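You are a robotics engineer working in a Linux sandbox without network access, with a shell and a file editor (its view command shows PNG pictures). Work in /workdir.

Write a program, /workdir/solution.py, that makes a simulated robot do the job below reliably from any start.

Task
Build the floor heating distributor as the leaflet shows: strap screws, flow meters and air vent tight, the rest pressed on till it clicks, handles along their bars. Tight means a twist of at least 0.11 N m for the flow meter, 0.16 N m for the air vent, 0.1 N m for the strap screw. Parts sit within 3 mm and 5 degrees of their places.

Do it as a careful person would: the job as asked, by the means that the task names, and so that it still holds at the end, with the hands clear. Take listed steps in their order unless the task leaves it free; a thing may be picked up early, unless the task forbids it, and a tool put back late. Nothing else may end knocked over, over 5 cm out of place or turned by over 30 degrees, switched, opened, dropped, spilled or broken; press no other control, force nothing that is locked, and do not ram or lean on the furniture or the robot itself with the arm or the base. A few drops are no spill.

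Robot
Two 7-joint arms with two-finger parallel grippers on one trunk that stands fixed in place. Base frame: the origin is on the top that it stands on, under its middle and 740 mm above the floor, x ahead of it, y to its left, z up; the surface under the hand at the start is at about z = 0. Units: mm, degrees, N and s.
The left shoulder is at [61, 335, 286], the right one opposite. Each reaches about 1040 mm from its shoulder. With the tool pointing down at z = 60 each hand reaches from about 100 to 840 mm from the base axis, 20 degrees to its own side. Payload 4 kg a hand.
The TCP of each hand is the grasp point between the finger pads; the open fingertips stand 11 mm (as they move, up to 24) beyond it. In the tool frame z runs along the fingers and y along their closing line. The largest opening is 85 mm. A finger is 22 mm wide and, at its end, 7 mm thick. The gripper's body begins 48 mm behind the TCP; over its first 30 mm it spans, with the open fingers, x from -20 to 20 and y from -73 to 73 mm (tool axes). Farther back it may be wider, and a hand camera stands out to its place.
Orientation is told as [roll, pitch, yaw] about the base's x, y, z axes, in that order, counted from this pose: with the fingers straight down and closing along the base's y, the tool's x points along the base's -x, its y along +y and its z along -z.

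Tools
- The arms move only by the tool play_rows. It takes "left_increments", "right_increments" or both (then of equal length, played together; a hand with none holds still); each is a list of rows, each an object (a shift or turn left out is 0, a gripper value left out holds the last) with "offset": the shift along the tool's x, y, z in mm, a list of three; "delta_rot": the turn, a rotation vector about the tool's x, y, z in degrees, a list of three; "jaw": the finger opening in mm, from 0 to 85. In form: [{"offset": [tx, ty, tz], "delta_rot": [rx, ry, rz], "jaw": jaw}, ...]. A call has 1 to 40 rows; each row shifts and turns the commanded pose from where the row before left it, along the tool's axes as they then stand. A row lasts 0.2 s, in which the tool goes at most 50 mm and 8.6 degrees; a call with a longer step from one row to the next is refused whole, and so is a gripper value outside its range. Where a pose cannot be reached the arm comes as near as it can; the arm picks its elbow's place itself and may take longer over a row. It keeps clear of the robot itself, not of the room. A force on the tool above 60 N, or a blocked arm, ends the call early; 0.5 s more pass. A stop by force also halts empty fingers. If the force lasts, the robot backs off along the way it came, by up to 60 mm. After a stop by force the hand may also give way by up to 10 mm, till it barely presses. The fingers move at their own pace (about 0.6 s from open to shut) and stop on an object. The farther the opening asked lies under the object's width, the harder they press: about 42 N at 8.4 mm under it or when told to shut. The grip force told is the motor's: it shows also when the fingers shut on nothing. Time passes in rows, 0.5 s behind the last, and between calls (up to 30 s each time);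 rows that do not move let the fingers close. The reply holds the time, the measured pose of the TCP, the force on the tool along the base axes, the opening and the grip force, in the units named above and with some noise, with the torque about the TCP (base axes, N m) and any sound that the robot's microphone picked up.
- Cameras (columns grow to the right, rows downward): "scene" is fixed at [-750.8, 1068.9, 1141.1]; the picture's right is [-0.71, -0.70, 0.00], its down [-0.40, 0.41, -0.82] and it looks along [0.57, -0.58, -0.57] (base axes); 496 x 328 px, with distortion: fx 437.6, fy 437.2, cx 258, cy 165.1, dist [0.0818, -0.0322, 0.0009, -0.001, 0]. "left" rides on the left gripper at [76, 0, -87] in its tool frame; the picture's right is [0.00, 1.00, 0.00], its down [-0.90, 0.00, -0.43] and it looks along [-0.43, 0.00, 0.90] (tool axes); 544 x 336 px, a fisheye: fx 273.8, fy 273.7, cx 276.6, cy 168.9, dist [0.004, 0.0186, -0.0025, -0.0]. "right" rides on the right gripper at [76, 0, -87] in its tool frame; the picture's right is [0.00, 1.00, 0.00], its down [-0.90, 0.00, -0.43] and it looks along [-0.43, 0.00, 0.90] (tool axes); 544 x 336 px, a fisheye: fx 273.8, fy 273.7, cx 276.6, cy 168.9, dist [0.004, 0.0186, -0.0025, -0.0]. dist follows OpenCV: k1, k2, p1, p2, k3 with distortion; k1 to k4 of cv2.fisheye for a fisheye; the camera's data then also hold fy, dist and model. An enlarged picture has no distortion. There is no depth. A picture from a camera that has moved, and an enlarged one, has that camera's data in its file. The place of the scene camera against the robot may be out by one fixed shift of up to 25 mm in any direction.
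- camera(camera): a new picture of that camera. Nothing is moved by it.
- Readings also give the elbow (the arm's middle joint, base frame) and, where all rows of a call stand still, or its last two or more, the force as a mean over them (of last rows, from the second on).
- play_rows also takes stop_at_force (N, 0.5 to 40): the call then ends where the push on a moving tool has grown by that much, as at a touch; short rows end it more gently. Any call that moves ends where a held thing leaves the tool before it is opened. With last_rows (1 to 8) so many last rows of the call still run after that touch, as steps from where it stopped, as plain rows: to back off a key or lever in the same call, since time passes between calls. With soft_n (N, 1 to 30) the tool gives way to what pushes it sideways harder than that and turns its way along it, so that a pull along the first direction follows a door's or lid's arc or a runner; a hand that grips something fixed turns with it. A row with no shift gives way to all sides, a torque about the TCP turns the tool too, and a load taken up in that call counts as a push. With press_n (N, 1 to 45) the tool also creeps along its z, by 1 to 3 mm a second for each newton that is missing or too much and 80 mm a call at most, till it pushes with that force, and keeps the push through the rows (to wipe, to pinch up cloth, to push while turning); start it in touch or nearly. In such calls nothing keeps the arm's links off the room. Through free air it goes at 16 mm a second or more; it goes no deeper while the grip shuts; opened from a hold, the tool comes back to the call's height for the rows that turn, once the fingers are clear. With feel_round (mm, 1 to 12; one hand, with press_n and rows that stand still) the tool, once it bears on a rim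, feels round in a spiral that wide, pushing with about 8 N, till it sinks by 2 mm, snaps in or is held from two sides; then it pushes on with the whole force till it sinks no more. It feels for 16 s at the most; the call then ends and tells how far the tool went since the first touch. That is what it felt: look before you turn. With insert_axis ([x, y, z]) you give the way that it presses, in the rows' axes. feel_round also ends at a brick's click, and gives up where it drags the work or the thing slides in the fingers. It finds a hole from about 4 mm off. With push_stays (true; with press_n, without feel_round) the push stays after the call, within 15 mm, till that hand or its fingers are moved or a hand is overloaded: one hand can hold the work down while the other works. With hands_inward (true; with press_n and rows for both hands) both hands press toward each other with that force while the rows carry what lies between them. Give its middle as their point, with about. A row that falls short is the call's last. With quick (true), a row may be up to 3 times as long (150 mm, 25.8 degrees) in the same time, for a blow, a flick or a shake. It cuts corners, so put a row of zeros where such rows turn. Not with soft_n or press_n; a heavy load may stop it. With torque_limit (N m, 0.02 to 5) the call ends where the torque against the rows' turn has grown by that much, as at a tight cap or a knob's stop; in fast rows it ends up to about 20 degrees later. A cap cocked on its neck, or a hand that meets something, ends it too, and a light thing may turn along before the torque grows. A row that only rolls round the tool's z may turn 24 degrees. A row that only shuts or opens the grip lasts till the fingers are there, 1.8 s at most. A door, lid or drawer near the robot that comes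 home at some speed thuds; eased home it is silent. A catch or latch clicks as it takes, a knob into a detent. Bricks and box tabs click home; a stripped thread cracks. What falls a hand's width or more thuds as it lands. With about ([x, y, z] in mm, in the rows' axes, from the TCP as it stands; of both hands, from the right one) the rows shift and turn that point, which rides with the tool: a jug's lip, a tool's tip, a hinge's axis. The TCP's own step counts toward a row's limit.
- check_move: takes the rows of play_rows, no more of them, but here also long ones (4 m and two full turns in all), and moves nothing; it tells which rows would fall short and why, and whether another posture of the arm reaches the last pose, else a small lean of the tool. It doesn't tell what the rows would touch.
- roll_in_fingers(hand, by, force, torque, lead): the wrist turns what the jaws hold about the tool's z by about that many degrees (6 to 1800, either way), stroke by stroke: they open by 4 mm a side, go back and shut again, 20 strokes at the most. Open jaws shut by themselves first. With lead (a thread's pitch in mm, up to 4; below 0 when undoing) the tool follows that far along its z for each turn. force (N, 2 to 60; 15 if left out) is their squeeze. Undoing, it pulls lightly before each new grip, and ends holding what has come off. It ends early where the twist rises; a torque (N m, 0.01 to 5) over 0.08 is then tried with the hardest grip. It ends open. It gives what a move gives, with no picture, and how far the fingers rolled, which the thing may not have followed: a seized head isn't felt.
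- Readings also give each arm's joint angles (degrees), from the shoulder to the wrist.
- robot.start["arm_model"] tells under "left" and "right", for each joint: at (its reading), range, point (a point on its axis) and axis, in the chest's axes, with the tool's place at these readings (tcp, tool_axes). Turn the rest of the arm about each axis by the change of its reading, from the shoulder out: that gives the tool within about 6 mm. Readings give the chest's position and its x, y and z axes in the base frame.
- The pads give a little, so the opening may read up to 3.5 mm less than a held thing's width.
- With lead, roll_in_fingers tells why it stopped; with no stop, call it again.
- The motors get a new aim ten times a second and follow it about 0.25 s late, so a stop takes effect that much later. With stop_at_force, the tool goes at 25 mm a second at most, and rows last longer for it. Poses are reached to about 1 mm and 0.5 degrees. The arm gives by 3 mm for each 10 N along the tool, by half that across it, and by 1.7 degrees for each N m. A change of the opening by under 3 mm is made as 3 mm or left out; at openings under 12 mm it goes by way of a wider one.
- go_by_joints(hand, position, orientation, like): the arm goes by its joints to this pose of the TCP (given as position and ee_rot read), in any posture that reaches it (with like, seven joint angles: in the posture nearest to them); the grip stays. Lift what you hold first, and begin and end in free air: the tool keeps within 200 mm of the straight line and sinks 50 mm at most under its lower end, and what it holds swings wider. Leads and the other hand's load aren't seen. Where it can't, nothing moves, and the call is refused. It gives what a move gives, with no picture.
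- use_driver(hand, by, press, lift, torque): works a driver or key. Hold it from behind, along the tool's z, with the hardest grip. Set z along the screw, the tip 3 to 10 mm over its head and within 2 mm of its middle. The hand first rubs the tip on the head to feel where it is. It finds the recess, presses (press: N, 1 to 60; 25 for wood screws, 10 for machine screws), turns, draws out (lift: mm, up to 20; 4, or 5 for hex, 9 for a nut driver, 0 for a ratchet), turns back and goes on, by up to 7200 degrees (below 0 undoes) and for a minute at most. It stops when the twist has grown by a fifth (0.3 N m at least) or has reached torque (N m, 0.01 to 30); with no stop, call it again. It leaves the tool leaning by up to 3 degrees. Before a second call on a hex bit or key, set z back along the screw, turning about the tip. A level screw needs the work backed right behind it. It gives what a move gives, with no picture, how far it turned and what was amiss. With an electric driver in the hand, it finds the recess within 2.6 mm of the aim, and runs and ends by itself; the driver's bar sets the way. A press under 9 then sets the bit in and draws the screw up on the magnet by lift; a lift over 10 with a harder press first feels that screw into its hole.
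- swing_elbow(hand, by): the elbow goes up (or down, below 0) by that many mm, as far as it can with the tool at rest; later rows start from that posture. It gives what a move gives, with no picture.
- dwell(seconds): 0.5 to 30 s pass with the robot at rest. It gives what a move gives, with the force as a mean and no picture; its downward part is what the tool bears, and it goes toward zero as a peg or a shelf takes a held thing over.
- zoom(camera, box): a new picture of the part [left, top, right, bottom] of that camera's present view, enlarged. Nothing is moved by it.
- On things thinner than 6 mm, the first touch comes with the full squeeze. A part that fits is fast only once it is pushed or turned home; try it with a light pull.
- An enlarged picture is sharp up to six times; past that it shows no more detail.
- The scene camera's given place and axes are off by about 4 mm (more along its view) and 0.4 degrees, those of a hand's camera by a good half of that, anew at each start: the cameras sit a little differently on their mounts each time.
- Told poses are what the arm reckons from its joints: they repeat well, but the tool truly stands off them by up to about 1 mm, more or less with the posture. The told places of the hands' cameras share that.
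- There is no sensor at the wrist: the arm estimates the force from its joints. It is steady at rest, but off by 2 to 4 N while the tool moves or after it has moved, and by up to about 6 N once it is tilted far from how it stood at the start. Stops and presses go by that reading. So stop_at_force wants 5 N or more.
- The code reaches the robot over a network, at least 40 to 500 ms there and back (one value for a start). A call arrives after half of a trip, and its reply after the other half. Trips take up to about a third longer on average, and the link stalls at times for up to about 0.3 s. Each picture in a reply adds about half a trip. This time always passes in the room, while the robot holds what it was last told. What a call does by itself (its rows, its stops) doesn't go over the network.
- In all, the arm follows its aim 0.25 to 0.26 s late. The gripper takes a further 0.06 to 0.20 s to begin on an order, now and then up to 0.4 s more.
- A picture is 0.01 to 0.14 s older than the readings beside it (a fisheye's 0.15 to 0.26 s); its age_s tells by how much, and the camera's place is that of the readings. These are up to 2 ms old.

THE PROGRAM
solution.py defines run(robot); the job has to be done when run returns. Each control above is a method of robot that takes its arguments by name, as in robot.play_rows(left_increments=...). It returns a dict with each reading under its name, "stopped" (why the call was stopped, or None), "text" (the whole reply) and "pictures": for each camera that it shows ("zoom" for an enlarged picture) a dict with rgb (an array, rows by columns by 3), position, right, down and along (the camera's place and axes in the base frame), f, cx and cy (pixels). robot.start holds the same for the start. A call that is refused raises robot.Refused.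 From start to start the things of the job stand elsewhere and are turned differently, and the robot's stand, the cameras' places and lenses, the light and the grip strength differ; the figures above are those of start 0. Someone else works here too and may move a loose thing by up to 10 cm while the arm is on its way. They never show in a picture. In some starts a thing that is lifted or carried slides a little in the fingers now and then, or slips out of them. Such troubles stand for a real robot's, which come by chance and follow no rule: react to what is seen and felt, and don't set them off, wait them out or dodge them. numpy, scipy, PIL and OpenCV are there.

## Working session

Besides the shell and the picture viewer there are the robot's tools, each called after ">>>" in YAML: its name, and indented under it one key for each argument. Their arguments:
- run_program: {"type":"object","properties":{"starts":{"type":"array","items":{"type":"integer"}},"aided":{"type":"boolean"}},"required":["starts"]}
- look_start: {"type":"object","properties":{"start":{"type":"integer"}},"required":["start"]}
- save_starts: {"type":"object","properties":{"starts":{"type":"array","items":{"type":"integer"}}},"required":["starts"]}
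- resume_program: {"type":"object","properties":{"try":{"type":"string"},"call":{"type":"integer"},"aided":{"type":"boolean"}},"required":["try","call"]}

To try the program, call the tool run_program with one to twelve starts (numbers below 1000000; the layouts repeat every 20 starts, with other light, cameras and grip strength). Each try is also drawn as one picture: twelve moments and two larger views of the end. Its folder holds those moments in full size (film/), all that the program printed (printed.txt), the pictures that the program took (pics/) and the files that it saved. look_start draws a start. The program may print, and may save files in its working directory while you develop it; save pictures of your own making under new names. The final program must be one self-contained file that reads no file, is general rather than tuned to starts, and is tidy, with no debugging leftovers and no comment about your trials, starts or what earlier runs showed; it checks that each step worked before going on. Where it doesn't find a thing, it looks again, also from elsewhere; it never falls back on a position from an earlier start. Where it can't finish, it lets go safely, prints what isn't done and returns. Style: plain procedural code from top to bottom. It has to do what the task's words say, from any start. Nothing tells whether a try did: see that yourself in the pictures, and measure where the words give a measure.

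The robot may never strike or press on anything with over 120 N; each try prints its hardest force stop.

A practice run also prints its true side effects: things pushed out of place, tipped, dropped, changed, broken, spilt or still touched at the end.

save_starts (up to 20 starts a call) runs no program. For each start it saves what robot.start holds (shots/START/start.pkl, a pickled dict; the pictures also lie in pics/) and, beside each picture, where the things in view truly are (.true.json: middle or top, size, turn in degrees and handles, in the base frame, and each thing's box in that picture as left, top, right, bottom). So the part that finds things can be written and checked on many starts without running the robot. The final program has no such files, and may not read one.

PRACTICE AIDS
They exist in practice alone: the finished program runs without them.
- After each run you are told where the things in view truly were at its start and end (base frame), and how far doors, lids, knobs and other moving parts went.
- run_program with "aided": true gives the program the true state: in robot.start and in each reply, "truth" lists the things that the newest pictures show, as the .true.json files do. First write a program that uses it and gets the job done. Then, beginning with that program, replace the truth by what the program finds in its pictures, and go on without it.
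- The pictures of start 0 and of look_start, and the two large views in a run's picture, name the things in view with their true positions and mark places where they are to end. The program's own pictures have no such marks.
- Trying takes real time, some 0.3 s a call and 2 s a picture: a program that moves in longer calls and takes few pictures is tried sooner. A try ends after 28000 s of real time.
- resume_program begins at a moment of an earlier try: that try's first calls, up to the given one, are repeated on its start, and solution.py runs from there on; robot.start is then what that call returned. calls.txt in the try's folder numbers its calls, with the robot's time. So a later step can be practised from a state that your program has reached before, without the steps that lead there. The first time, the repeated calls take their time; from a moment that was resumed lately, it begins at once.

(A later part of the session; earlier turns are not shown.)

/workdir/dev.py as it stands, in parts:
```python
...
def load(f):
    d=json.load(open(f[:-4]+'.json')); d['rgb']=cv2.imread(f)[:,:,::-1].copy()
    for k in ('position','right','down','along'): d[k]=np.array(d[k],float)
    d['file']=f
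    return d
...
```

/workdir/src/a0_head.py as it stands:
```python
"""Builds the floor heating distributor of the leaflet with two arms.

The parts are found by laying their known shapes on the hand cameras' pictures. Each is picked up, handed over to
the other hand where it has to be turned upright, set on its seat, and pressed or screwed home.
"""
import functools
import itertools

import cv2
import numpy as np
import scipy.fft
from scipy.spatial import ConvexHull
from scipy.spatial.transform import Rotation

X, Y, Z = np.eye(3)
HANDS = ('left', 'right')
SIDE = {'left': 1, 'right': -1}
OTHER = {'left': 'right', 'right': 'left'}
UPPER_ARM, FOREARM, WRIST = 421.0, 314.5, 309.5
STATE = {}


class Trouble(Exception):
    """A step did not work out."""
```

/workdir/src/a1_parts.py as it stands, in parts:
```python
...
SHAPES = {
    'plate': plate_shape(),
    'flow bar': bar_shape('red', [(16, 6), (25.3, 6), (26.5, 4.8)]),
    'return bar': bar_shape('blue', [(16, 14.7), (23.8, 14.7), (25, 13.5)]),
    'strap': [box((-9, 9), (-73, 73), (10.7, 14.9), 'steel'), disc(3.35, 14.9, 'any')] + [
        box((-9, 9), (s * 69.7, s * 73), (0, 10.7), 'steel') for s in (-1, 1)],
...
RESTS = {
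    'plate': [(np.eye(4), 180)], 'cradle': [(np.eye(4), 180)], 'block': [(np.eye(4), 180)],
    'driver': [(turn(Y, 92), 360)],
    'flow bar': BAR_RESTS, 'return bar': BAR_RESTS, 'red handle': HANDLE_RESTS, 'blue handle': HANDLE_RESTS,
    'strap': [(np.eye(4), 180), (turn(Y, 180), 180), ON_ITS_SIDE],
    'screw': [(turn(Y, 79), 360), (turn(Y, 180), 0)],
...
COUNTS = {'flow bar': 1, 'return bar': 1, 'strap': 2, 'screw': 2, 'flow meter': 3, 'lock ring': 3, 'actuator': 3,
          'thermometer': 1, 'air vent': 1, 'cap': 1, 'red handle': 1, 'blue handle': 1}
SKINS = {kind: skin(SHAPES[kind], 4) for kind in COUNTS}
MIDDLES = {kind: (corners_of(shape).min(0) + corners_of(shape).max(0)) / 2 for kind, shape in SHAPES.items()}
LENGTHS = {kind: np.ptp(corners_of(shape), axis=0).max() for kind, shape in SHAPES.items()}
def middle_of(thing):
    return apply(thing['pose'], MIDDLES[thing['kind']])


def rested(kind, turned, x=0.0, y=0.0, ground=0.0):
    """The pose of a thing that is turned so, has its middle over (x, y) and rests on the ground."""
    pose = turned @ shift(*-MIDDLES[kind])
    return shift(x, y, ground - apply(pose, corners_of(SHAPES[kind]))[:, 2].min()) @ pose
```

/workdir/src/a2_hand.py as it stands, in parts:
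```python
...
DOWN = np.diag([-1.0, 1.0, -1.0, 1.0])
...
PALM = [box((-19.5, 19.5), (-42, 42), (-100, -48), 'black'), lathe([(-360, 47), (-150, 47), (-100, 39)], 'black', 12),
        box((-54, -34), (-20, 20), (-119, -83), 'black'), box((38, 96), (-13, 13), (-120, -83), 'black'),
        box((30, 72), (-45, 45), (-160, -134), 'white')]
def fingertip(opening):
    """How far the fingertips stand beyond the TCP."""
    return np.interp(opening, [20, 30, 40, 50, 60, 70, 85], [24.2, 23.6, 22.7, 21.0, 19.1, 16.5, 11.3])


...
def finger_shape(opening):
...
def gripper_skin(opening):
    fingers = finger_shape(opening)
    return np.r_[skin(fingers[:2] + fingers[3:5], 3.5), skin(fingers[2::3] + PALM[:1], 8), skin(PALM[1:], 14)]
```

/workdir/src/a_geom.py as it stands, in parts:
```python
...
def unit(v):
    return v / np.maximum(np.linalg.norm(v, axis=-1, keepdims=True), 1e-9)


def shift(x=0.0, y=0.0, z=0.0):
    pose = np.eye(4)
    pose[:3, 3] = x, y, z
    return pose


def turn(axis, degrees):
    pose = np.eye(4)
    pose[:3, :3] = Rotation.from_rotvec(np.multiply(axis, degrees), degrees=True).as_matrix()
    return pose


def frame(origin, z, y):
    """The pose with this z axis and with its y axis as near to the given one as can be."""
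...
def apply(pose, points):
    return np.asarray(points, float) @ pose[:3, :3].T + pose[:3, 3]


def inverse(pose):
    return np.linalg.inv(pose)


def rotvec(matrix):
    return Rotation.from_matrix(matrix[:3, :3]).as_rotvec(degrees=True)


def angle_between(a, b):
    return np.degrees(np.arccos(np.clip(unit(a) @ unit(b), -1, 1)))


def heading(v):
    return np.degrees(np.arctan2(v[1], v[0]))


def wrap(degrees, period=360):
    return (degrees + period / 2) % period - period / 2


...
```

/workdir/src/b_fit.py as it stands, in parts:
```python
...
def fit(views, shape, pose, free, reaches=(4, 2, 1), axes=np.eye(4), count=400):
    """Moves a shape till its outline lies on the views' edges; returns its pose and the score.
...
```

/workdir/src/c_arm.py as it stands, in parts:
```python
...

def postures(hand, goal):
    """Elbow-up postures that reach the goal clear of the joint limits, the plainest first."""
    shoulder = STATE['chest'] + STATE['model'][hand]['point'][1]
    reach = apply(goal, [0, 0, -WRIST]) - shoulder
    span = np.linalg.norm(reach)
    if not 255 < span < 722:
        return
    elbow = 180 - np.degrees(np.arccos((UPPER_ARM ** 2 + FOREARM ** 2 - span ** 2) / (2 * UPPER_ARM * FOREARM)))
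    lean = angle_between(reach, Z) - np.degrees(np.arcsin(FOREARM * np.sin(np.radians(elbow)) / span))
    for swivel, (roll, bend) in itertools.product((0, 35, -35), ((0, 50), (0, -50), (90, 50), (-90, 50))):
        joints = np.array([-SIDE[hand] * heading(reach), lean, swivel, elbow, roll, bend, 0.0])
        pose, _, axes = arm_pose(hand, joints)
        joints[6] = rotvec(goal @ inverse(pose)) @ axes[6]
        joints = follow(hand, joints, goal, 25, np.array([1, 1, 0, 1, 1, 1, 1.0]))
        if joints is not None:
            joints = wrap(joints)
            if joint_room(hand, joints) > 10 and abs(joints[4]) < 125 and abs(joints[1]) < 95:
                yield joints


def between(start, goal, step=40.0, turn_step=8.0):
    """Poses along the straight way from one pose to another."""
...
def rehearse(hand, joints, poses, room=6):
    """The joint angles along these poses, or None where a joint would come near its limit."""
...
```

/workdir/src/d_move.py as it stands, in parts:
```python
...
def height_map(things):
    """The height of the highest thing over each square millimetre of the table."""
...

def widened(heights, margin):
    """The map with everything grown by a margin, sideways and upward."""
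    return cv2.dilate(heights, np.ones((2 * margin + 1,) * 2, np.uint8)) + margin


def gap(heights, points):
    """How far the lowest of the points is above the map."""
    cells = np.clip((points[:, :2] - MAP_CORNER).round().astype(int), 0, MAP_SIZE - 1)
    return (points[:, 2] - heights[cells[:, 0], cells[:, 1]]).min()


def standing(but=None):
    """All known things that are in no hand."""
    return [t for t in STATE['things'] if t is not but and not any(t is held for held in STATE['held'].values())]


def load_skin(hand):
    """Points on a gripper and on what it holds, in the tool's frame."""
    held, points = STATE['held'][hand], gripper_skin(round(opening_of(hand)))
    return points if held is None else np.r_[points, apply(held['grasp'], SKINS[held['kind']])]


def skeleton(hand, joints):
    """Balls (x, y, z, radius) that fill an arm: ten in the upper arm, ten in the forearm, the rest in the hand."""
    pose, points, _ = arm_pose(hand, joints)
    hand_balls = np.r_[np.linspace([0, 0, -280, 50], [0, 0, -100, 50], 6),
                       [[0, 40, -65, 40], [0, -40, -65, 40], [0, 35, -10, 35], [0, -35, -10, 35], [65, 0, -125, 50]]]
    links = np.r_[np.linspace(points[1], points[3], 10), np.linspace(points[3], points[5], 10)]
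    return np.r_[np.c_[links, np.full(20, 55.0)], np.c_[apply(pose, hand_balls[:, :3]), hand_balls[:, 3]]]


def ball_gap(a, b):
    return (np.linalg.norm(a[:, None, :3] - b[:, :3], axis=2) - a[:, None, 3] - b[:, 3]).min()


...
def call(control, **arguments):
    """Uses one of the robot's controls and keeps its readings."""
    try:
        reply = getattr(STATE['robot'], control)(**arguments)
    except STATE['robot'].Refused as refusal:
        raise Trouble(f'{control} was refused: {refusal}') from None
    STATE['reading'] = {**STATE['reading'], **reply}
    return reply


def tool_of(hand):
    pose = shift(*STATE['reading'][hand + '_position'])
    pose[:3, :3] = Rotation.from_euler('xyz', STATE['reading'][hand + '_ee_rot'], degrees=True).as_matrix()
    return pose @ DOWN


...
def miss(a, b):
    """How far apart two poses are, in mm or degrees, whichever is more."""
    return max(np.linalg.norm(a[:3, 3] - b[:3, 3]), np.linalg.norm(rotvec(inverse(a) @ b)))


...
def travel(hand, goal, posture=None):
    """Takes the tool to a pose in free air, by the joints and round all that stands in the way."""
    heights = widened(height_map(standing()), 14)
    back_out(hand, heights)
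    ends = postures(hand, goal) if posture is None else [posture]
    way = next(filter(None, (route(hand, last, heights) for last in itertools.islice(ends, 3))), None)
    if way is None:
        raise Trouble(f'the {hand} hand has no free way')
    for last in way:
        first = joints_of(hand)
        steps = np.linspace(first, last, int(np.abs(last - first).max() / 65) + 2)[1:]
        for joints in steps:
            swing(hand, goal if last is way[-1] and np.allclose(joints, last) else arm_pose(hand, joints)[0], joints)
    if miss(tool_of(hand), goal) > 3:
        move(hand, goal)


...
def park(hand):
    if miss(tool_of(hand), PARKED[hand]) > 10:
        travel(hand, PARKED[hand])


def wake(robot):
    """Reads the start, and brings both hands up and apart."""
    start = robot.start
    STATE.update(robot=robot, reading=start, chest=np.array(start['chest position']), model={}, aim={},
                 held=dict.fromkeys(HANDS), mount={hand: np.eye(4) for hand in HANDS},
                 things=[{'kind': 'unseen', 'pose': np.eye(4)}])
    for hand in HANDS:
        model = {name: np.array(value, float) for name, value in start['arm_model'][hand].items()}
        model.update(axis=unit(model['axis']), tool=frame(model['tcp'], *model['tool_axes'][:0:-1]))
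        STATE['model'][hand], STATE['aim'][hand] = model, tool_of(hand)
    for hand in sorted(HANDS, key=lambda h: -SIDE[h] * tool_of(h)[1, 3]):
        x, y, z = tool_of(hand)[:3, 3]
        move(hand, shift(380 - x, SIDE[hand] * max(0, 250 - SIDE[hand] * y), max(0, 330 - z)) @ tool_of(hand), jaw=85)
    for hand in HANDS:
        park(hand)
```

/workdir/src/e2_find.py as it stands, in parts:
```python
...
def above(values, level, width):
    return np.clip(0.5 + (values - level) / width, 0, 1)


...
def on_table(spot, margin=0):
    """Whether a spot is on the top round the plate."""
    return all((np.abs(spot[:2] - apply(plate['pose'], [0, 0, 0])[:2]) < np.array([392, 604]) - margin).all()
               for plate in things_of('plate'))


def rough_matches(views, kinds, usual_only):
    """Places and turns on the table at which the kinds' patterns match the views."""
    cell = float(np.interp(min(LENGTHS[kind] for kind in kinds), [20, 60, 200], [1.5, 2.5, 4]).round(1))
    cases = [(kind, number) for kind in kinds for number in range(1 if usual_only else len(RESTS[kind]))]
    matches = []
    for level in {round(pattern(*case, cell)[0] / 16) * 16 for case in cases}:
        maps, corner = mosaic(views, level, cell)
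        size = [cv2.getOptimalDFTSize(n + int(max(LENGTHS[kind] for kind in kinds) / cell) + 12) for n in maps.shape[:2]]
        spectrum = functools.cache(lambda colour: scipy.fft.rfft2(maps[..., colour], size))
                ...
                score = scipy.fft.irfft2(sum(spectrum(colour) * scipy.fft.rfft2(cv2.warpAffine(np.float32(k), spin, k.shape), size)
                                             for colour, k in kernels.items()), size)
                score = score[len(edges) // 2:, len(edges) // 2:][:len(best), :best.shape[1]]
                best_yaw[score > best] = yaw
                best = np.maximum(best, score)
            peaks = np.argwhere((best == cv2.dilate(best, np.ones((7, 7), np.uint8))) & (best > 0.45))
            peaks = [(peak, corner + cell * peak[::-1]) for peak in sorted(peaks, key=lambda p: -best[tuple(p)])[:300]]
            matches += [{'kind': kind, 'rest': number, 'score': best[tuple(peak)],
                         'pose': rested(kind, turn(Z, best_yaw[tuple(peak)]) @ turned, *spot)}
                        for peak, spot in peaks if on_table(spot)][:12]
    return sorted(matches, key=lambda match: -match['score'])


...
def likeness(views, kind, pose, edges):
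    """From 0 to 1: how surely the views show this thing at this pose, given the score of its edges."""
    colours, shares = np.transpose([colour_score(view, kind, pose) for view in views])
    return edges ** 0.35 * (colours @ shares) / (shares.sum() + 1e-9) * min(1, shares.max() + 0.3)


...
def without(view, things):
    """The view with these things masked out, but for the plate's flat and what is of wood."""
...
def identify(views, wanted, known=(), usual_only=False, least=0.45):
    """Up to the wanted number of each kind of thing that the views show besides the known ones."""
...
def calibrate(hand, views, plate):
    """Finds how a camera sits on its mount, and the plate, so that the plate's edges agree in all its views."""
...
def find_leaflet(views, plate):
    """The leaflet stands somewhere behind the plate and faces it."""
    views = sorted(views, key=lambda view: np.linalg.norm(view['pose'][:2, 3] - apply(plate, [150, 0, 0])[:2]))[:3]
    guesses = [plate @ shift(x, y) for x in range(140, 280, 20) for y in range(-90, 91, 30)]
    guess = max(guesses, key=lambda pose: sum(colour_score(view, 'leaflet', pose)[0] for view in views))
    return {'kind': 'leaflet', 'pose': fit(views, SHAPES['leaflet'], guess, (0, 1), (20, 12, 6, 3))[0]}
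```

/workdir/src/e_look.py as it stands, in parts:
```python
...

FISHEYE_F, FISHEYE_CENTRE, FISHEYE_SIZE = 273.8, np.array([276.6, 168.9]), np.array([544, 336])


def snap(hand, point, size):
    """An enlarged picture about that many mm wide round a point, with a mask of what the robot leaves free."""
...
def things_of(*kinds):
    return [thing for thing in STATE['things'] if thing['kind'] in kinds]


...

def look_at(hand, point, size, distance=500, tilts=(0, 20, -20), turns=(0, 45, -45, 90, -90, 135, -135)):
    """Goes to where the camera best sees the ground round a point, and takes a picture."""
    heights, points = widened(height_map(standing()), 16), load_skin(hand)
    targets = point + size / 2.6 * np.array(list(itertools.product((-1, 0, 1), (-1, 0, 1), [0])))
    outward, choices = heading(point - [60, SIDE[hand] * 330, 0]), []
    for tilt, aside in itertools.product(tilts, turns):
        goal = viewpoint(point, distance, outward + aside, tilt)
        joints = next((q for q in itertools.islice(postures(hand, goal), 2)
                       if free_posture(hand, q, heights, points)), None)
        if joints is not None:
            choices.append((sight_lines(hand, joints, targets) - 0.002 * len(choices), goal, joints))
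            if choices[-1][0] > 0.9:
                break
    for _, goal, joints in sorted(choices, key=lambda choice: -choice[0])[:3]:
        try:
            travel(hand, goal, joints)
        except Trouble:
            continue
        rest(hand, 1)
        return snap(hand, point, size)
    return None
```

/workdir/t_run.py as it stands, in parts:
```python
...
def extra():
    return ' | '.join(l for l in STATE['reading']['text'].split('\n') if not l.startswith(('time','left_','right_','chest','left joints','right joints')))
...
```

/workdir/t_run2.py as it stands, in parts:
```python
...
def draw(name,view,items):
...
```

```bash
cd /workdir
cat > mk.sh <<'E'
#!/bin/sh
# usage: ./mk.sh extra.py...   (src files in order, dev helpers, then the extras);  ./mk.sh final  (no dev lines)
cd /workdir; F="src/a0_head.py src/a_geom.py src/a1_parts.py src/a2_hand.py $(ls src/[b-z]*.py | LC_ALL=C sort)"
if [ "$1" = final ]; then cat $F | grep -v '#dev$' > solution.py; else cat $F devlog.py "$@" > solution.py; fi
python -m py_compile solution.py
E
git mv -f src/e_look.py src/e1_look.py 2>/dev/null || mv src/e_look.py src/e1_look.py
python - <<'E'
s=open('/workdir/src/e2_find.py').read()
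s=s.replace("""@ turned, *spot)}""","""@ turned, *spot, ground_at(spot))}""")
s=s.replace('''def rough_matches(''','''def ground_at(spot):
    """The level of the table, or of the plate, at a spot."""
    return 12 * any((np.abs(apply(inverse(plate['pose']), [*spot[:2], 0])[:2]) < [95, 170]).all()
                    for plate in things_of('plate'))


def rough_matches(''')
open('/workdir/src/e2_find.py','w').write(s)
s=open('/workdir/src/a1_parts.py').read()
s+='''

def resting_up(kind, wish):
    """Of the directions in a thing that can point up when it rests, the one nearest to a wished one."""
    ups = [turn(Z, spin)[:3, :3] @ turned[2, :3] for turned, _ in RESTS[kind] for spin in range(0, 360, SPINS[kind])]
    return max(ups, key=lambda up: up @ wish)


def tipped(a, b, most=180):
    """The least turn that takes one direction to another, or at most that many degrees toward it."""
    return turn(unit(np.cross(a, b)), min(angle_between(a, b), most))
'''
s=s.replace("SKINS = {kind","""SPINS = {**dict.fromkeys(COUNTS, 15), 'flow bar': 360, 'return bar': 360, 'strap': 180, 'red handle': 180,
         'blue handle': 180}
SKINS = {kind""")
open('/workdir/src/a1_parts.py','w').write(s)
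s=open('/workdir/src/d_move.py').read()
s=s.replace('''def widened(heights, margin):
    """The map with everything grown by a margin, sideways and upward."""
    return cv2.dilate(heights, np.ones((2 * margin + 1,) * 2, np.uint8)) + margin
''','''def widened(heights, margin):
    """The map with everything grown sideways by a margin."""
    return cv2.dilate(heights, np.ones((2 * margin + 1,) * 2, np.uint8))


def airspace():
    """The map that a travelling hand has to stay above."""
    return widened(height_map(standing()), 14) + 14
''')
s=s.replace("heights = widened(height_map(standing()), 14)\n","heights = airspace()\n")
s=s.replace('''    links = np.r_[''','''    held = STATE['held'][hand]
    if held and LENGTHS[held['kind']] > 100:
        hand_balls = np.r_[hand_balls, [[*p, 15] for p in apply(held['grasp'], SKINS[held['kind']][::25])]]
    links = np.r_[''')
s=s.replace('''    STATE['reading'] = {**STATE['reading'], **reply}
''','''    STATE['reading'] = {**STATE['reading'], **reply}
    STATE['snaps'] += any('heard' in line and ('snap' in line or 'click' in line) for line in reply['text'].splitlines())
    log_call(control, arguments, reply)  #dev
''')
s=s.replace("model={}, aim={},","model={}, aim={}, snaps=0,")
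open('/workdir/src/d_move.py','w').write(s)
s=open('/workdir/src/e1_look.py').read()
s=s.replace("heights, points = widened(height_map(standing()), 16), load_skin(hand)","heights, points = airspace() + 2, load_skin(hand)")
open('/workdir/src/e1_look.py','w').write(s)
E
grep -h -B3 -A3 "heard" runs/02[5-9]*/calls.txt | head -20; sed -n 1,25p old/t_run.py; head -c 1500 runs/028_start0/calls.txt
```

```text
HANDS=('left','right'); SIDE={'left':1,'right':-1}; UPPER_ARM,FOREARM,WRIST=421.,314.5,309.5
STATE={}
DOWN=np.diag([-1.,1,-1,1])
def told(hand):
    r=STATE['reading']; T=np.eye(4); T[:3,:3]=Rotation.from_euler('xyz',r[hand+'_ee_rot'],degrees=True).as_matrix(); T=T@DOWN; T[:3,3]=r[hand+'_position']; return T
def joints_of(h): return np.array(STATE['reading'][h+'_joint angles'],float)
def setup(robot):
    STATE['robot']=robot; STATE['reading']=r=robot.start; STATE['chest']=np.array(r['chest position']); STATE['model']={}
    for h in HANDS:
        m={k:np.array(v,float) for k,v in r['arm_model'][h].items()}; m['axis']=unit(m['axis']); m['tool']=shift(*m['tcp']); m['tool'][:3,:3]=Rotation.from_matrix(m['tool_axes'].T).as_matrix(); STATE['model'][h]=m
    STATE['aim']={h:told(h) for h in HANDS}
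def play(h,poses,jaw=None,**kw):
    rows=[];last=STATE['aim'][h]
    for p in poses:
        d=inverse(last)@p; rows.append({'offset':d[:3,3].tolist(),'delta_rot':rotvec(d).tolist(),**({} if jaw is None else {'jaw':jaw})}); last=p
    for i in range(0,len(rows),40): STATE['reading']=STATE['robot'].play_rows(**{h+'_increments':rows[i:i+40]},**kw)
    STATE['aim'][h]=last
    if STATE['reading']['stopped']: STATE['aim'][h]=told(h)
    return STATE['reading']
def by_joints(h,goal,q):
    e=Rotation.from_matrix((goal@DOWN)[:3,:3]).as_euler('xyz',degrees=True)
    STATE['reading']=STATE['robot'].go_by_joints(hand=h,position=goal[:3,3].tolist(),orientation=e.tolist(),like=[float(x) for x in q])
    STATE['aim'][h]=goal
def T(x,y,z,yaw=0,pitch=0): return shift(x,y,z)@turn(Z,yaw)@turn(Y,pitch)@DOWN
def go(h,goal,jaw=None,v=True):
1 8.3 s go_by_joints
2 15.4 s play_rows
3 17.1 s play_rows
4 17.3 s zoom
5 17.6 s zoom
6 19.5 s play_rows
7 21.3 s play_rows
8 23.0 s play_rows
9 24.7 s dwell
10 25.8 s play_rows
11 27.1 s play_rows
12 27.3 s zoom
13 27.6 s zoom
14 29.8 s play_rows
15 31.4 s play_rows
16 33.9 s play_rows
17 36.2 s play_rows
18 38.5 s play_rows
19 40.8 s play_rows
20 43.1 s play_rows
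21 44.4 s play_rows
22 46.3 s play_rows
23 47.2 s play_rows
24 49.2 s play_rows
25 50.9 s play_rows
26 52.0 s play_rows
27 52.2 s zoom
28 53.2 s play_rows
29 56.4 s play_rows
30 58.1 s play_rows
31 58.3 s zoom
32 58.6 s zoom
33 60.5 s play_rows
34 62.3 s play_rows
35 63.8 s play_rows
36 65.5 s dwell
37 66.6 s play_rows
38 67.9 s play_rows
39 68.1 s zoom
40 68.4 s zoom
41 71.7 s play_rows
42 73.2 s play_rows
43 74.3 s play_rows
44 76.6 s play_rows
45 78.9 s play_rows
46 81.2 s play_rows
47 83.5 s play_rows
48 84.8 s play_rows
49 86.7 s play_rows
50 87.6 s play_rows
51 89.3 s play_rows
52 90.8 s play_rows
53 91.9 s play_rows
54 92.1 s zoom
55 102.5 s go_by_joints
56 103.4 s play_rows
57 104.5 s play_rows
58 106.4 s play_rows
59 106.6 s zoom
60 107.8 s play_rows
61 109.5 s play_rows
62 109.7 s zoom
63 110.9 s play_rows
64 111.1 s zoom
65 112.3 s play_rows
66 112.5 s zoom
67 113.7 s play_rows
68 113.9 s zoom
69 115.5 s play_rows
70 115.7 s zoom
71 117.1 s play_rows
72 118.6 s play_rows
73 119.5 s play_rows
74 121.0 s play_rows
75 121.2 s zoom
76 122.4 s play_rows
77 122.5 s zoom
78 123.8 s play_rows
79 124.0 s zoom
80
```

```bash
cd /workdir; cat > src/f_survey.py <<'E'


# ---------------------------------------------------------------- getting to know the table

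def nearer_hand(point):
    return 'left' if point[1] > 0 else 'right'


def use(hand):
    """Gets the other arm out of the way."""
    park(OTHER[hand])
    return hand


def find_plate():
    views = []
    for (x, y), hand in itertools.product(((330, 110), (250, 330), (450, 330)), HANDS):
        views += filter(None, [look_at(use(hand), np.array([x, SIDE[hand] * y, 10]), 620)])
        found = identify(views, {'plate': 1}, least=0.33) if hand == HANDS[-1] else []
        for plate in found:
            plate['pose'] = plate['pose'] @ turn(Z, 180 * (plate['pose'][0, 0] < 0))
            return plate
    raise Trouble('the plate was not found')


def calibrate_at(hand, plate):
    """Looks at the brackets from many sides, to learn how the camera sits."""
    views = []
    for side, distance, tilt, aside in ((1, 230, 0, 0), (1, 230, 25, 80), (-1, 260, -20, 60), (0, 450, 0, 120),
                                        (1, 230, 0, 160), (0, 450, 15, -60), (-1, 260, 20, -45), (1, 230, -25, -100)):
        point = apply(plate['pose'], [0, 92 * side * SIDE[hand], 55])
        views += filter(None, [look_at(hand, point, 0.85 * distance, distance, (tilt, 0, 20, -20),
                                       aside + np.array([0, 20, -20, 40, -40]))])
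    keep_views('cal_' + hand, views)  #dev
    score = calibrate(hand, views, plate)
    log('cal', hand, len(views), STATE['mount'][hand][:3, 3].round(2), rotvec(STATE['mount'][hand]).round(2), round(score, 2), plate['pose'][:3, 3].round(1))  #dev
    if len(views) < 4 or score < 0.3:
        STATE['mount'][hand] = np.eye(4)


def tour(hand, staggered=False):
    """Close and wide views of a hand's half of the table."""
    close, wide, back = [], [], 95 * staggered
    for row, y in enumerate(np.array([95, 285, 475, 665]) - back):
        for x in (np.array([60, 250, 440, 630]) + back)[::(-1) ** row]:
            point = np.array([x, SIDE[hand] * y, 10.0])
            if on_table(point, -70) and (view := look_at(hand, point, 270, turns=TURNS + 70 * staggered)):
                close.append(view)
                if 150 < x < 540 and y < 500:
                    wide.append(snap(hand, point, 600))
    return close, wide


def survey():
    """Finds the plate, the parts, and all else that stands on the table."""
    plate = find_plate()
    STATE['things'].append(plate)
    close, wide = [], []
    for hand in HANDS[::-1]:
        calibrate_at(use(hand), plate)
        for views, more in zip((close, wide), tour(hand)):
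            views += more
    keep_views('small', close); keep_views('wide', wide)  #dev
    STATE['things'] = [plate, find_leaflet(wide, plate['pose'])]
    for views, kinds, usual_only, least in (
            (wide, ('flow bar', 'return bar', 'driver'), False, 0.45), (wide, ('cradle', 'cradle'), True, 0.72),
            (close, ('strap',), True, 0.45),
            (close, ('flow meter', 'actuator', 'air vent', 'thermometer', 'red handle', 'blue handle', 'lock ring',
                     'block'), True, 0.42),
            (close, ('screw', 'cap'), True, 0.38)):
        wanted = {kind: COUNTS.get(kind, kinds.count(kind)) for kind in kinds}
        STATE['things'] += identify(views, wanted, STATE['things'], usual_only, least)
    log('survey', *[f"{t['kind']}{middle_of(t).round().astype(int).tolist()}{t.get('score', 0):.2f}".replace(' ', '') for t in STATE['things']])  #dev
    return plate


def look_round(kind, point, others, least=0.5):
    """Looks for a thing of a kind near a point, from two sides."""
    views = []
    for hand, turns in ((nearer_hand(point), TURNS), (nearer_hand(point), TURNS + 100), (nearer_hand(-point), TURNS)):
        if len(views) < 2:
            views += filter(None, [look_at(use(hand), point, 260 + LENGTHS[kind], 450, turns=turns)])
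    return views and identify(views, {kind: 1}, others, least=least)


def search(kind, near=None):
    """Finds one more part of a kind: round where it was last, else anywhere on the table."""
    found = [] if near is None else look_round(kind, near, standing())
    for staggered, hand in itertools.product((True, False), HANDS if near is None or near[1] > 0 else HANDS[::-1]):
        if not found:
            close, wide = tour(use(hand), staggered)
            found = identify(wide if LENGTHS[kind] > 200 else close, {kind: 1}, standing(), least=0.42)
    if not found:
        raise Trouble(f'no {kind} was found')
    log('found', kind, middle_of(found[0]).round(), found[0]['pose'][2, :3].round(1), round(found[0]['score'], 2))  #dev
    STATE['things'] += found


def forget(part):
    """Drops a part from what is known, but for where to look for it first."""
    STATE['things'] = [thing for thing in STATE['things'] if thing is not part]
    STATE['last seen'][part['kind']] = middle_of(part) * [1, 1, 0]


def settled(part):
    """The nearest pose in which a part lies flat."""
    turned, middle = shift(*-part['pose'][:3, 3]) @ part['pose'], middle_of(part)
    up = turned[:3, :3] @ resting_up(part['kind'], turned[2, :3])
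    return rested(part['kind'], tipped(up, Z) @ turned, *middle[:2], ground_at(middle))


def measure(part, views):
    """Fits a loose part to close views, lying flat unless they show otherwise; says how surely it is there."""
    kind, shape = part['kind'], SHAPES[part['kind']]
    views = [without(view, standing(but=part)) for view in views]
    pose, edges = fit(views, shape, part['pose'], (0, 1, 5), (5, 3, 2, 1))
    if len(views) > 1:
        flat = fit(views, shape, settled({**part, 'pose': pose}), (0, 1, 5), (3, 2, 1))
        propped = fit(views, shape, pose, range(6), (6, 4, 2.5, 1.5, 1))
        log('  flat %.2f propped %.2f' % (flat[1], propped[1]), (middle_of({**part, 'pose': propped[0]}) - middle_of({**part, 'pose': flat[0]})).round(1), round(angle_between(propped[0][2, :3], flat[0][2, :3]), 1), quiet=True)  #dev
        pose, edges = propped if 'bar' in kind or propped[1] > flat[1] + 0.1 else flat
    part['pose'] = pose
    sure = likeness(views[-1:], kind, pose, edges)
    log('  measure', kind, middle_of(part).round(1), round(sure, 2), quiet=True); draw('m_' + kind, views[-1], [part])  #dev
    return sure
E
cat > src/g_plan.py <<'E'


# ---------------------------------------------------------------- planning how to take a part to its seat

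def bar_pinches(top):
    return [((x, 0, 0), Y, 34, 15, True) for x in (-10, -45)] + [((0, 0, top / 2 - 19.6), Z, top + 39.2, 11, False)]


# Where a part can be pinched: the point between the pads, the closing line (None: any line across the axis), the
# width there, how far the fingertips go past the point, and whether the part can be fitted in this hold.
HANDLE_PINCHES = [((0, 0, 7), Y, 18, 5, True), ((-22, 0, 14), Y, 6, 5, False), ((0, 0, 7), Z, 14, 5, False)]
PINCHES = {
    'flow bar': bar_pinches(26.5), 'return bar': bar_pinches(25),
    'strap': [((0, y, 13.4), X, 18, 2, True) for y in (-27, 27)] + [((0, 0, 12.8), Z, 4, 6, False)],
    'screw': [((0, 0, 17.5), None, 10.5, 3, True), ((0, 0, 0), None, 5, 2, False), ((0, 0, 10), Z, 20, 4, False)],
    'flow meter': [((0, 0, 45), None, 15, 15, True), ((0, 0, 8), None, 25, 10, False), ((0, 0, 30), Z, 61, 8, False)],
    'lock ring': [((0, 0, 7.5), None, 29, 5.5, True), ((0, 0, 7.5), Z, 15, 8, False)],
    'actuator': [((0, 0, 35), None, 40, 7, True), ((0, 0, 13), None, 40, 12, False), ((0, 0, 26), Z, 52, 8, False)],
    'thermometer': [((0, 0, 19), None, 40, 7, True), ((0, 0, 13), Z, 26.5, 8, False)],
    'air vent': [((0, 0, 35), None, 32, 8, True), ((0, 0, 12), None, 32, 12, False), ((0, 0, 26), Z, 53, 8, False)],
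    'cap': [((0, 0, 8), None, 13, 6, True), ((0, 0, 11), None, 13, 3, True), ((0, 0, -6), None, 13, 5, False)],
    'red handle': HANDLE_PINCHES, 'blue handle': HANDLE_PINCHES,
}
PAD = 11.0


def descent(hand, low, rise):
    """A posture, that far above a pose, from which the arm can come straight down to it; or None."""
    high = shift(z=rise) @ low
    if not 255 < np.linalg.norm(wrist_reach(hand, low)) < 715:
        return None
    for joints in itertools.islice(postures(hand, high), 3):
        track = rehearse(hand, joints, between(high, low))
        if track and all(ball_gap(*np.split(skeleton(hand, q)[:31], [8, 22])[::2]) > 5 for q in (joints, track[-1])):
            return joints
    return None


def awkwardness(hand, tool):
    """Grows as the arm has to fold up or stretch out, and as the wrist has to twist."""
    reach = wrist_reach(hand, tool)
    twist = abs(wrap(heading(tool[:3, 0]) - heading(reach)))
    return (max(0, 300 - np.linalg.norm(reach)) / 30 + max(0, np.linalg.norm(reach) - 560) / 60
            + twist / 400 + max(0, twist - 130) / 20)


def pinch_poses(part):
    """Each way to pinch a part where it lies, and by how much the tool may be raised from there."""
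    pose, axis = part['pose'], part['pose'][:3, 2]
    down = -axis if axis[2] > 0.94 else -Z
    for number, (point, line, width, depth, fits) in enumerate(PINCHES[part['kind']]):
        if line is None and abs(axis[2]) > 0.9:
            lines = [unit(np.cross(axis, turn(Z, yaw)[:3, 0])) for yaw in range(0, 360, 15)]
        else:
            lines = [s * (unit(np.cross(axis, Z)) if line is None else pose[:3, :3] @ line) for s in (1, -1)]
        for closing, pitch in itertools.product(lines, (0, 15, -15, 30, -30, 42, -42, 52, -52)):
            if abs(closing[2]) < 0.6:
                tool = frame(apply(pose, point) + (PAD - depth) * Z, down - closing * (down @ closing), closing)
                tool = tool @ turn(Y, pitch) @ shift(z=PAD - fingertip(width))
                spare = (PAD - min(depth - 1, 2.5)) / np.abs(tool[2, :3]).max() - (PAD - depth)
                yield {'tool': tool, 'width': width, 'spare': spare, 'cost': abs(pitch) / 12 + number / 10,
                       'direct': fits and angle_between(tool[:3, 2], -axis) < 3}


def pinch_options(part, others):
    """The pinches for which the gripper has room; tight ones cost more."""
    own, heights, poses = height_map([part]), height_map(others), list(pinch_poses(part))
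    for margin, slack, cost in ((6, 9, 0), (3, 5, 1.5), (1, 2.5, 4)):
        around = widened(heights, margin)
        both, cramped = np.maximum(around, own), []
        for pinch in poses:
            opening = min(round(pinch['width'] + 2 * slack), 85)
            lack = 0.8 - min(gap(both, apply(pinch['tool'], gripper_skin(opening))),
                             gap(around, apply(pinch['tool'], gripper_skin(round(pinch['width'])))))
            if lack < pinch['spare']:
                yield {**pinch, 'tool': shift(z=max(lack, 0)) @ pinch['tool'], 'opening': opening,
                       'cost': pinch['cost'] + cost + max(lack, 0) / 5}
            if lack > min(pinch['spare'], 2):
                cramped.append(pinch)
        poses = cramped


def place_of(seat):
    return seat['host']['part']['pose'] @ seat['local']


def plan_seating(hand, part, seat):
    """The turn about the seat's axis at which this hand can best set the part on it; or None."""
    if angle_between(part['grasp'][:3, 2], -Z) > 15:
        return None
    if 'maps' not in seat:
        heights = height_map([thing for thing in standing() if thing.get('seat') or thing['kind'] not in COUNTS])
        seat['maps'] = [widened(heights, margin) for margin in (6, 0)]
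    tools = {spin: place_of(seat) @ turn(Z, spin) @ inverse(part['grasp']) for spin in range(0, 360, SPINS[part['kind']])}
    for heights, spin in itertools.product(seat['maps'], sorted(tools, key=lambda s: awkwardness(hand, tools[s]))):
        if (gap(heights, apply(tools[spin], gripper_skin(round(part['width'] + 8)))) > -2.5
                and descent(hand, tools[spin], 80) is not None):
            return spin
    return None


def grippers_clear(giver_opening, taker_opening, relative):
    """Whether the taker can come to this pose in the giver's frame, and the giver back off, without touching."""
    for pose in [relative @ shift(z=-back) for back in (0, 15, 30, 60)] + [shift(z=back) @ relative for back in (20, 50)]:
        points = apply(pose, gripper_skin(round(taker_opening)))
        for p in finger_shape(round(giver_opening)) + PALM:
            if ((points @ p['planes'][:, :3].T + p['planes'][:, 3]).max(1) < 1.0).any():
                return False
    return True


def meeting(giver, relative):
    """Where the giver's tool goes for a handover, and the postures of both arms; or None."""
    apart = SIDE[giver] * (relative[:3, 2] - Z)
    up = -(relative[:3, 2] + Z) + 0.05 * X
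    local = frame(apply(relative, [0, 0, 20]) / 2, up - unit(apart) * (up @ unit(apart)), apart)
    for spot, yaw in itertools.product(((340, 0, 240), (390, 0, 280)), (0, 25, -25)):
        tool = shift(*spot) @ turn(Z, yaw) @ inverse(local)
        far = tool @ relative @ shift(z=-130)
        first = next((q for q in itertools.islice(postures(giver, tool), 3)
                      if rehearse(giver, q, between(tool, tool @ shift(z=-130)))), None)
        second = next((q for q in itertools.islice(postures(OTHER[giver], far), 3)
                       if rehearse(OTHER[giver], q, between(far, tool @ relative))), None)
        if first is not None and second is not None:
            return tool, first, second
    return None


def plan_handover(giver, part, seat):
    """How the other hand can take the part along its axis so as to fit it; or None."""
    if angle_between(part['grasp'][:3, 2], -Z) < 70:
        return None
    for (point, line, width, depth, fits), sign in itertools.product(PINCHES[part['kind']], (1, -1)):
        closing = sign * (np.cross(Z, part['grasp'][1, :3] + 1e-3) if line is None else line)
        hold = frame(point + (fingertip(width) - depth) * Z, -Z, closing)
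        if (fits and all(grippers_clear(part['width'] + more, width + more, part['grasp'] @ hold) for more in (0, 14))
                and plan_seating(OTHER[giver], {**part, 'grasp': inverse(hold), 'width': width}, seat) is not None
                and (place := meeting(giver, part['grasp'] @ hold))):
            return {'hold': hold, 'width': width, 'meeting': place}
    return None


def plan_pick(part, seat, others):
    """The best hand and pinch for a part: one that leads to its seat if there is any; or None."""
    options = [{**option, 'hand': hand} for option in pinch_options(part, others) for hand in HANDS]
    for option in options:
        option['cost'] += awkwardness(option['hand'], option['tool']) + 6 * sum(
            hand == option['hand'] and miss(tool, option['tool']) < 12 for hand, tool in part.get('tried', []))
    best = None
    for option in sorted(options, key=lambda o: o['cost']):
        if best and (seat is None or option['cost'] > best['cost'] + 4):
            break
        hand, held = option['hand'], {**part, 'grasp': inverse(option['tool']) @ part['pose'], 'width': option['width']}
        leads_on = option['direct'] or angle_between(held['grasp'][:3, 2], -Z) >= 70
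        if (leads_on or not best) and descent(hand, option['tool'], 110) is not None:
            if seat and (plan_seating(hand, held, seat) is not None if option['direct'] else plan_handover(hand, held, seat)):
                return {**option, 'leads on': True}
            best = best or {**option, 'leads on': False}
    return best


def plan_spot(hand, part):
    """A pose of the tool that lays the held part on a free spot, where both hands can reach it if that can be."""
    level = DOWN @ part['grasp']
    level = tipped(level[:3, :3] @ resting_up(part['kind'], part['up']), Z, 54) @ shift(*-level[:3, 3]) @ level
    heights, plate = widened(height_map(standing()), 22), things_of('plate')[0]['pose'][:2, 3]
    spots = np.array([spot for spot in itertools.product(range(120, 680, 20), range(-760, 760, 20)) if on_table(spot, 60)])
    reaches = np.linalg.norm(spots[:, None] - [[60, 335], [60, -335]], axis=2)
    costs = (np.linalg.norm(spots - tool_of(hand)[:2, 3], axis=1) + 8 * np.maximum(290 - reaches, 0).sum(1)
             + 3 * np.maximum(reaches - 600, 0).sum(1) + 8 * np.maximum(60 - (np.abs(spots - plate) - [95, 170]).max(1), 0))
    turns = [rested(part['kind'], turn(Z, yaw) @ level) for yaw in range(0, 360, 30)]
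    points = gripper_skin(round(min(part['width'] + 10, 85)))
    for spot in spots[np.argsort(costs)]:
        poses = [shift(*spot) @ pose for pose in turns]
        poses = [pose for pose in poses if gap(heights, apply(pose, SKINS[part['kind']][::3]) * [1, 1, 0]) == 0]
        for tool in sorted((pose @ inverse(part['grasp']) for pose in poses), key=lambda t: awkwardness(hand, t)):
            lack = 0.5 - gap(heights, apply(tool, points))
            if lack < 8 and descent(hand, tool, 110) is not None:
                return shift(z=max(lack, 0)) @ tool
    raise Trouble(f'there is no free spot for the {part["kind"]}')
E
python - <<'E'
s=open('/workdir/src/c_arm.py').read()
s=s.replace('''def postures(hand, goal):
    """Elbow-up postures that reach the goal clear of the joint limits, the plainest first."""
    shoulder = STATE['chest'] + STATE['model'][hand]['point'][1]
    reach = apply(goal, [0, 0, -WRIST]) - shoulder
''','''def wrist_reach(hand, tool):
    """The way from the shoulder to the wrist."""
    return apply(tool, [0, 0, -WRIST]) - STATE['chest'] - STATE['model'][hand]['point'][1]


def postures(hand, goal):
    """Elbow-up postures that reach the goal clear of the joint limits, the plainest first."""
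    reach = wrist_reach(hand, goal)
''')
open('/workdir/src/c_arm.py','w').write(s)
s=open('/workdir/src/e1_look.py').read()
s=s.replace("turns=(0, 45, -45, 90, -90, 135, -135)):","turns=TURNS):")
s=s.replace("np.array([544, 336])\n","np.array([544, 336])\nTURNS = np.array([0, 45, -45, 90, -90, 135, -135])\n")
open('/workdir/src/e1_look.py','w').write(s)
s=open('/workdir/src/d_move.py').read()
s=s.replace("""                 things=[{'kind': 'unseen', 'pose': np.eye(4)}])
""","""                 things=[{'kind': 'unseen', 'pose': np.eye(4)}])
    STATE['last seen'] = {}
""")
open('/workdir/src/d_move.py','w').write(s)
E
python - <<'E'
import pickle
s=pickle.load(open('/workdir/shots/0/start.pkl','rb')); print(s.keys()); print(s['text'][:600])
E
```

```text
dict_keys(['stopped', 'text', 'time', 'left_position', 'left_ee_rot', 'left_ft_force', 'left_wrist_torque', 'left_grip_width', 'left_gripper_force', 'left_joint angles', 'left_elbow', 'right_position', 'right_ee_rot', 'right_ft_force', 'right_wrist_torque', 'right_grip_width', 'right_gripper_force', 'right_joint angles', 'right_elbow', 'chest position', 'chest axes', 'pictures', 'arm_model'])
time: 0.0
left_position: [402.2, 468.2, 319.4]
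left_ee_rot: [-0.1, 0.0, 0.0]
left_ft_force: [0.0, 0.0, 0.0]
left_wrist_torque: [0.0, 0.0, 0.0]
left_grip_width: 85.2
left_gripper_force: 0.1
left_joint angles: [10.3, 9.3, 38.8, 95.8, -6.1, 77.0, -150.5]
left_elbow: [131.9, 323.9, 700.0]
right_position: [374.6, -34.3, 318.9]
right_ee_rot: [0.0, 0.0, 0.0]
right_ft_force: [0.0, 0.0, 0.0]
right_wrist_torque: [0.0, 0.0, 0.0]
right_grip_width: 85.2
right_gripper_force: 0.1
right_joint angles: [38.7, 17.3, -6.1, 83.8, 1.8, 79.1, 135.1]
right_elbow: [160.0, -256.2, 687.9]
chest position: [-0.1, -0.0, 28
```

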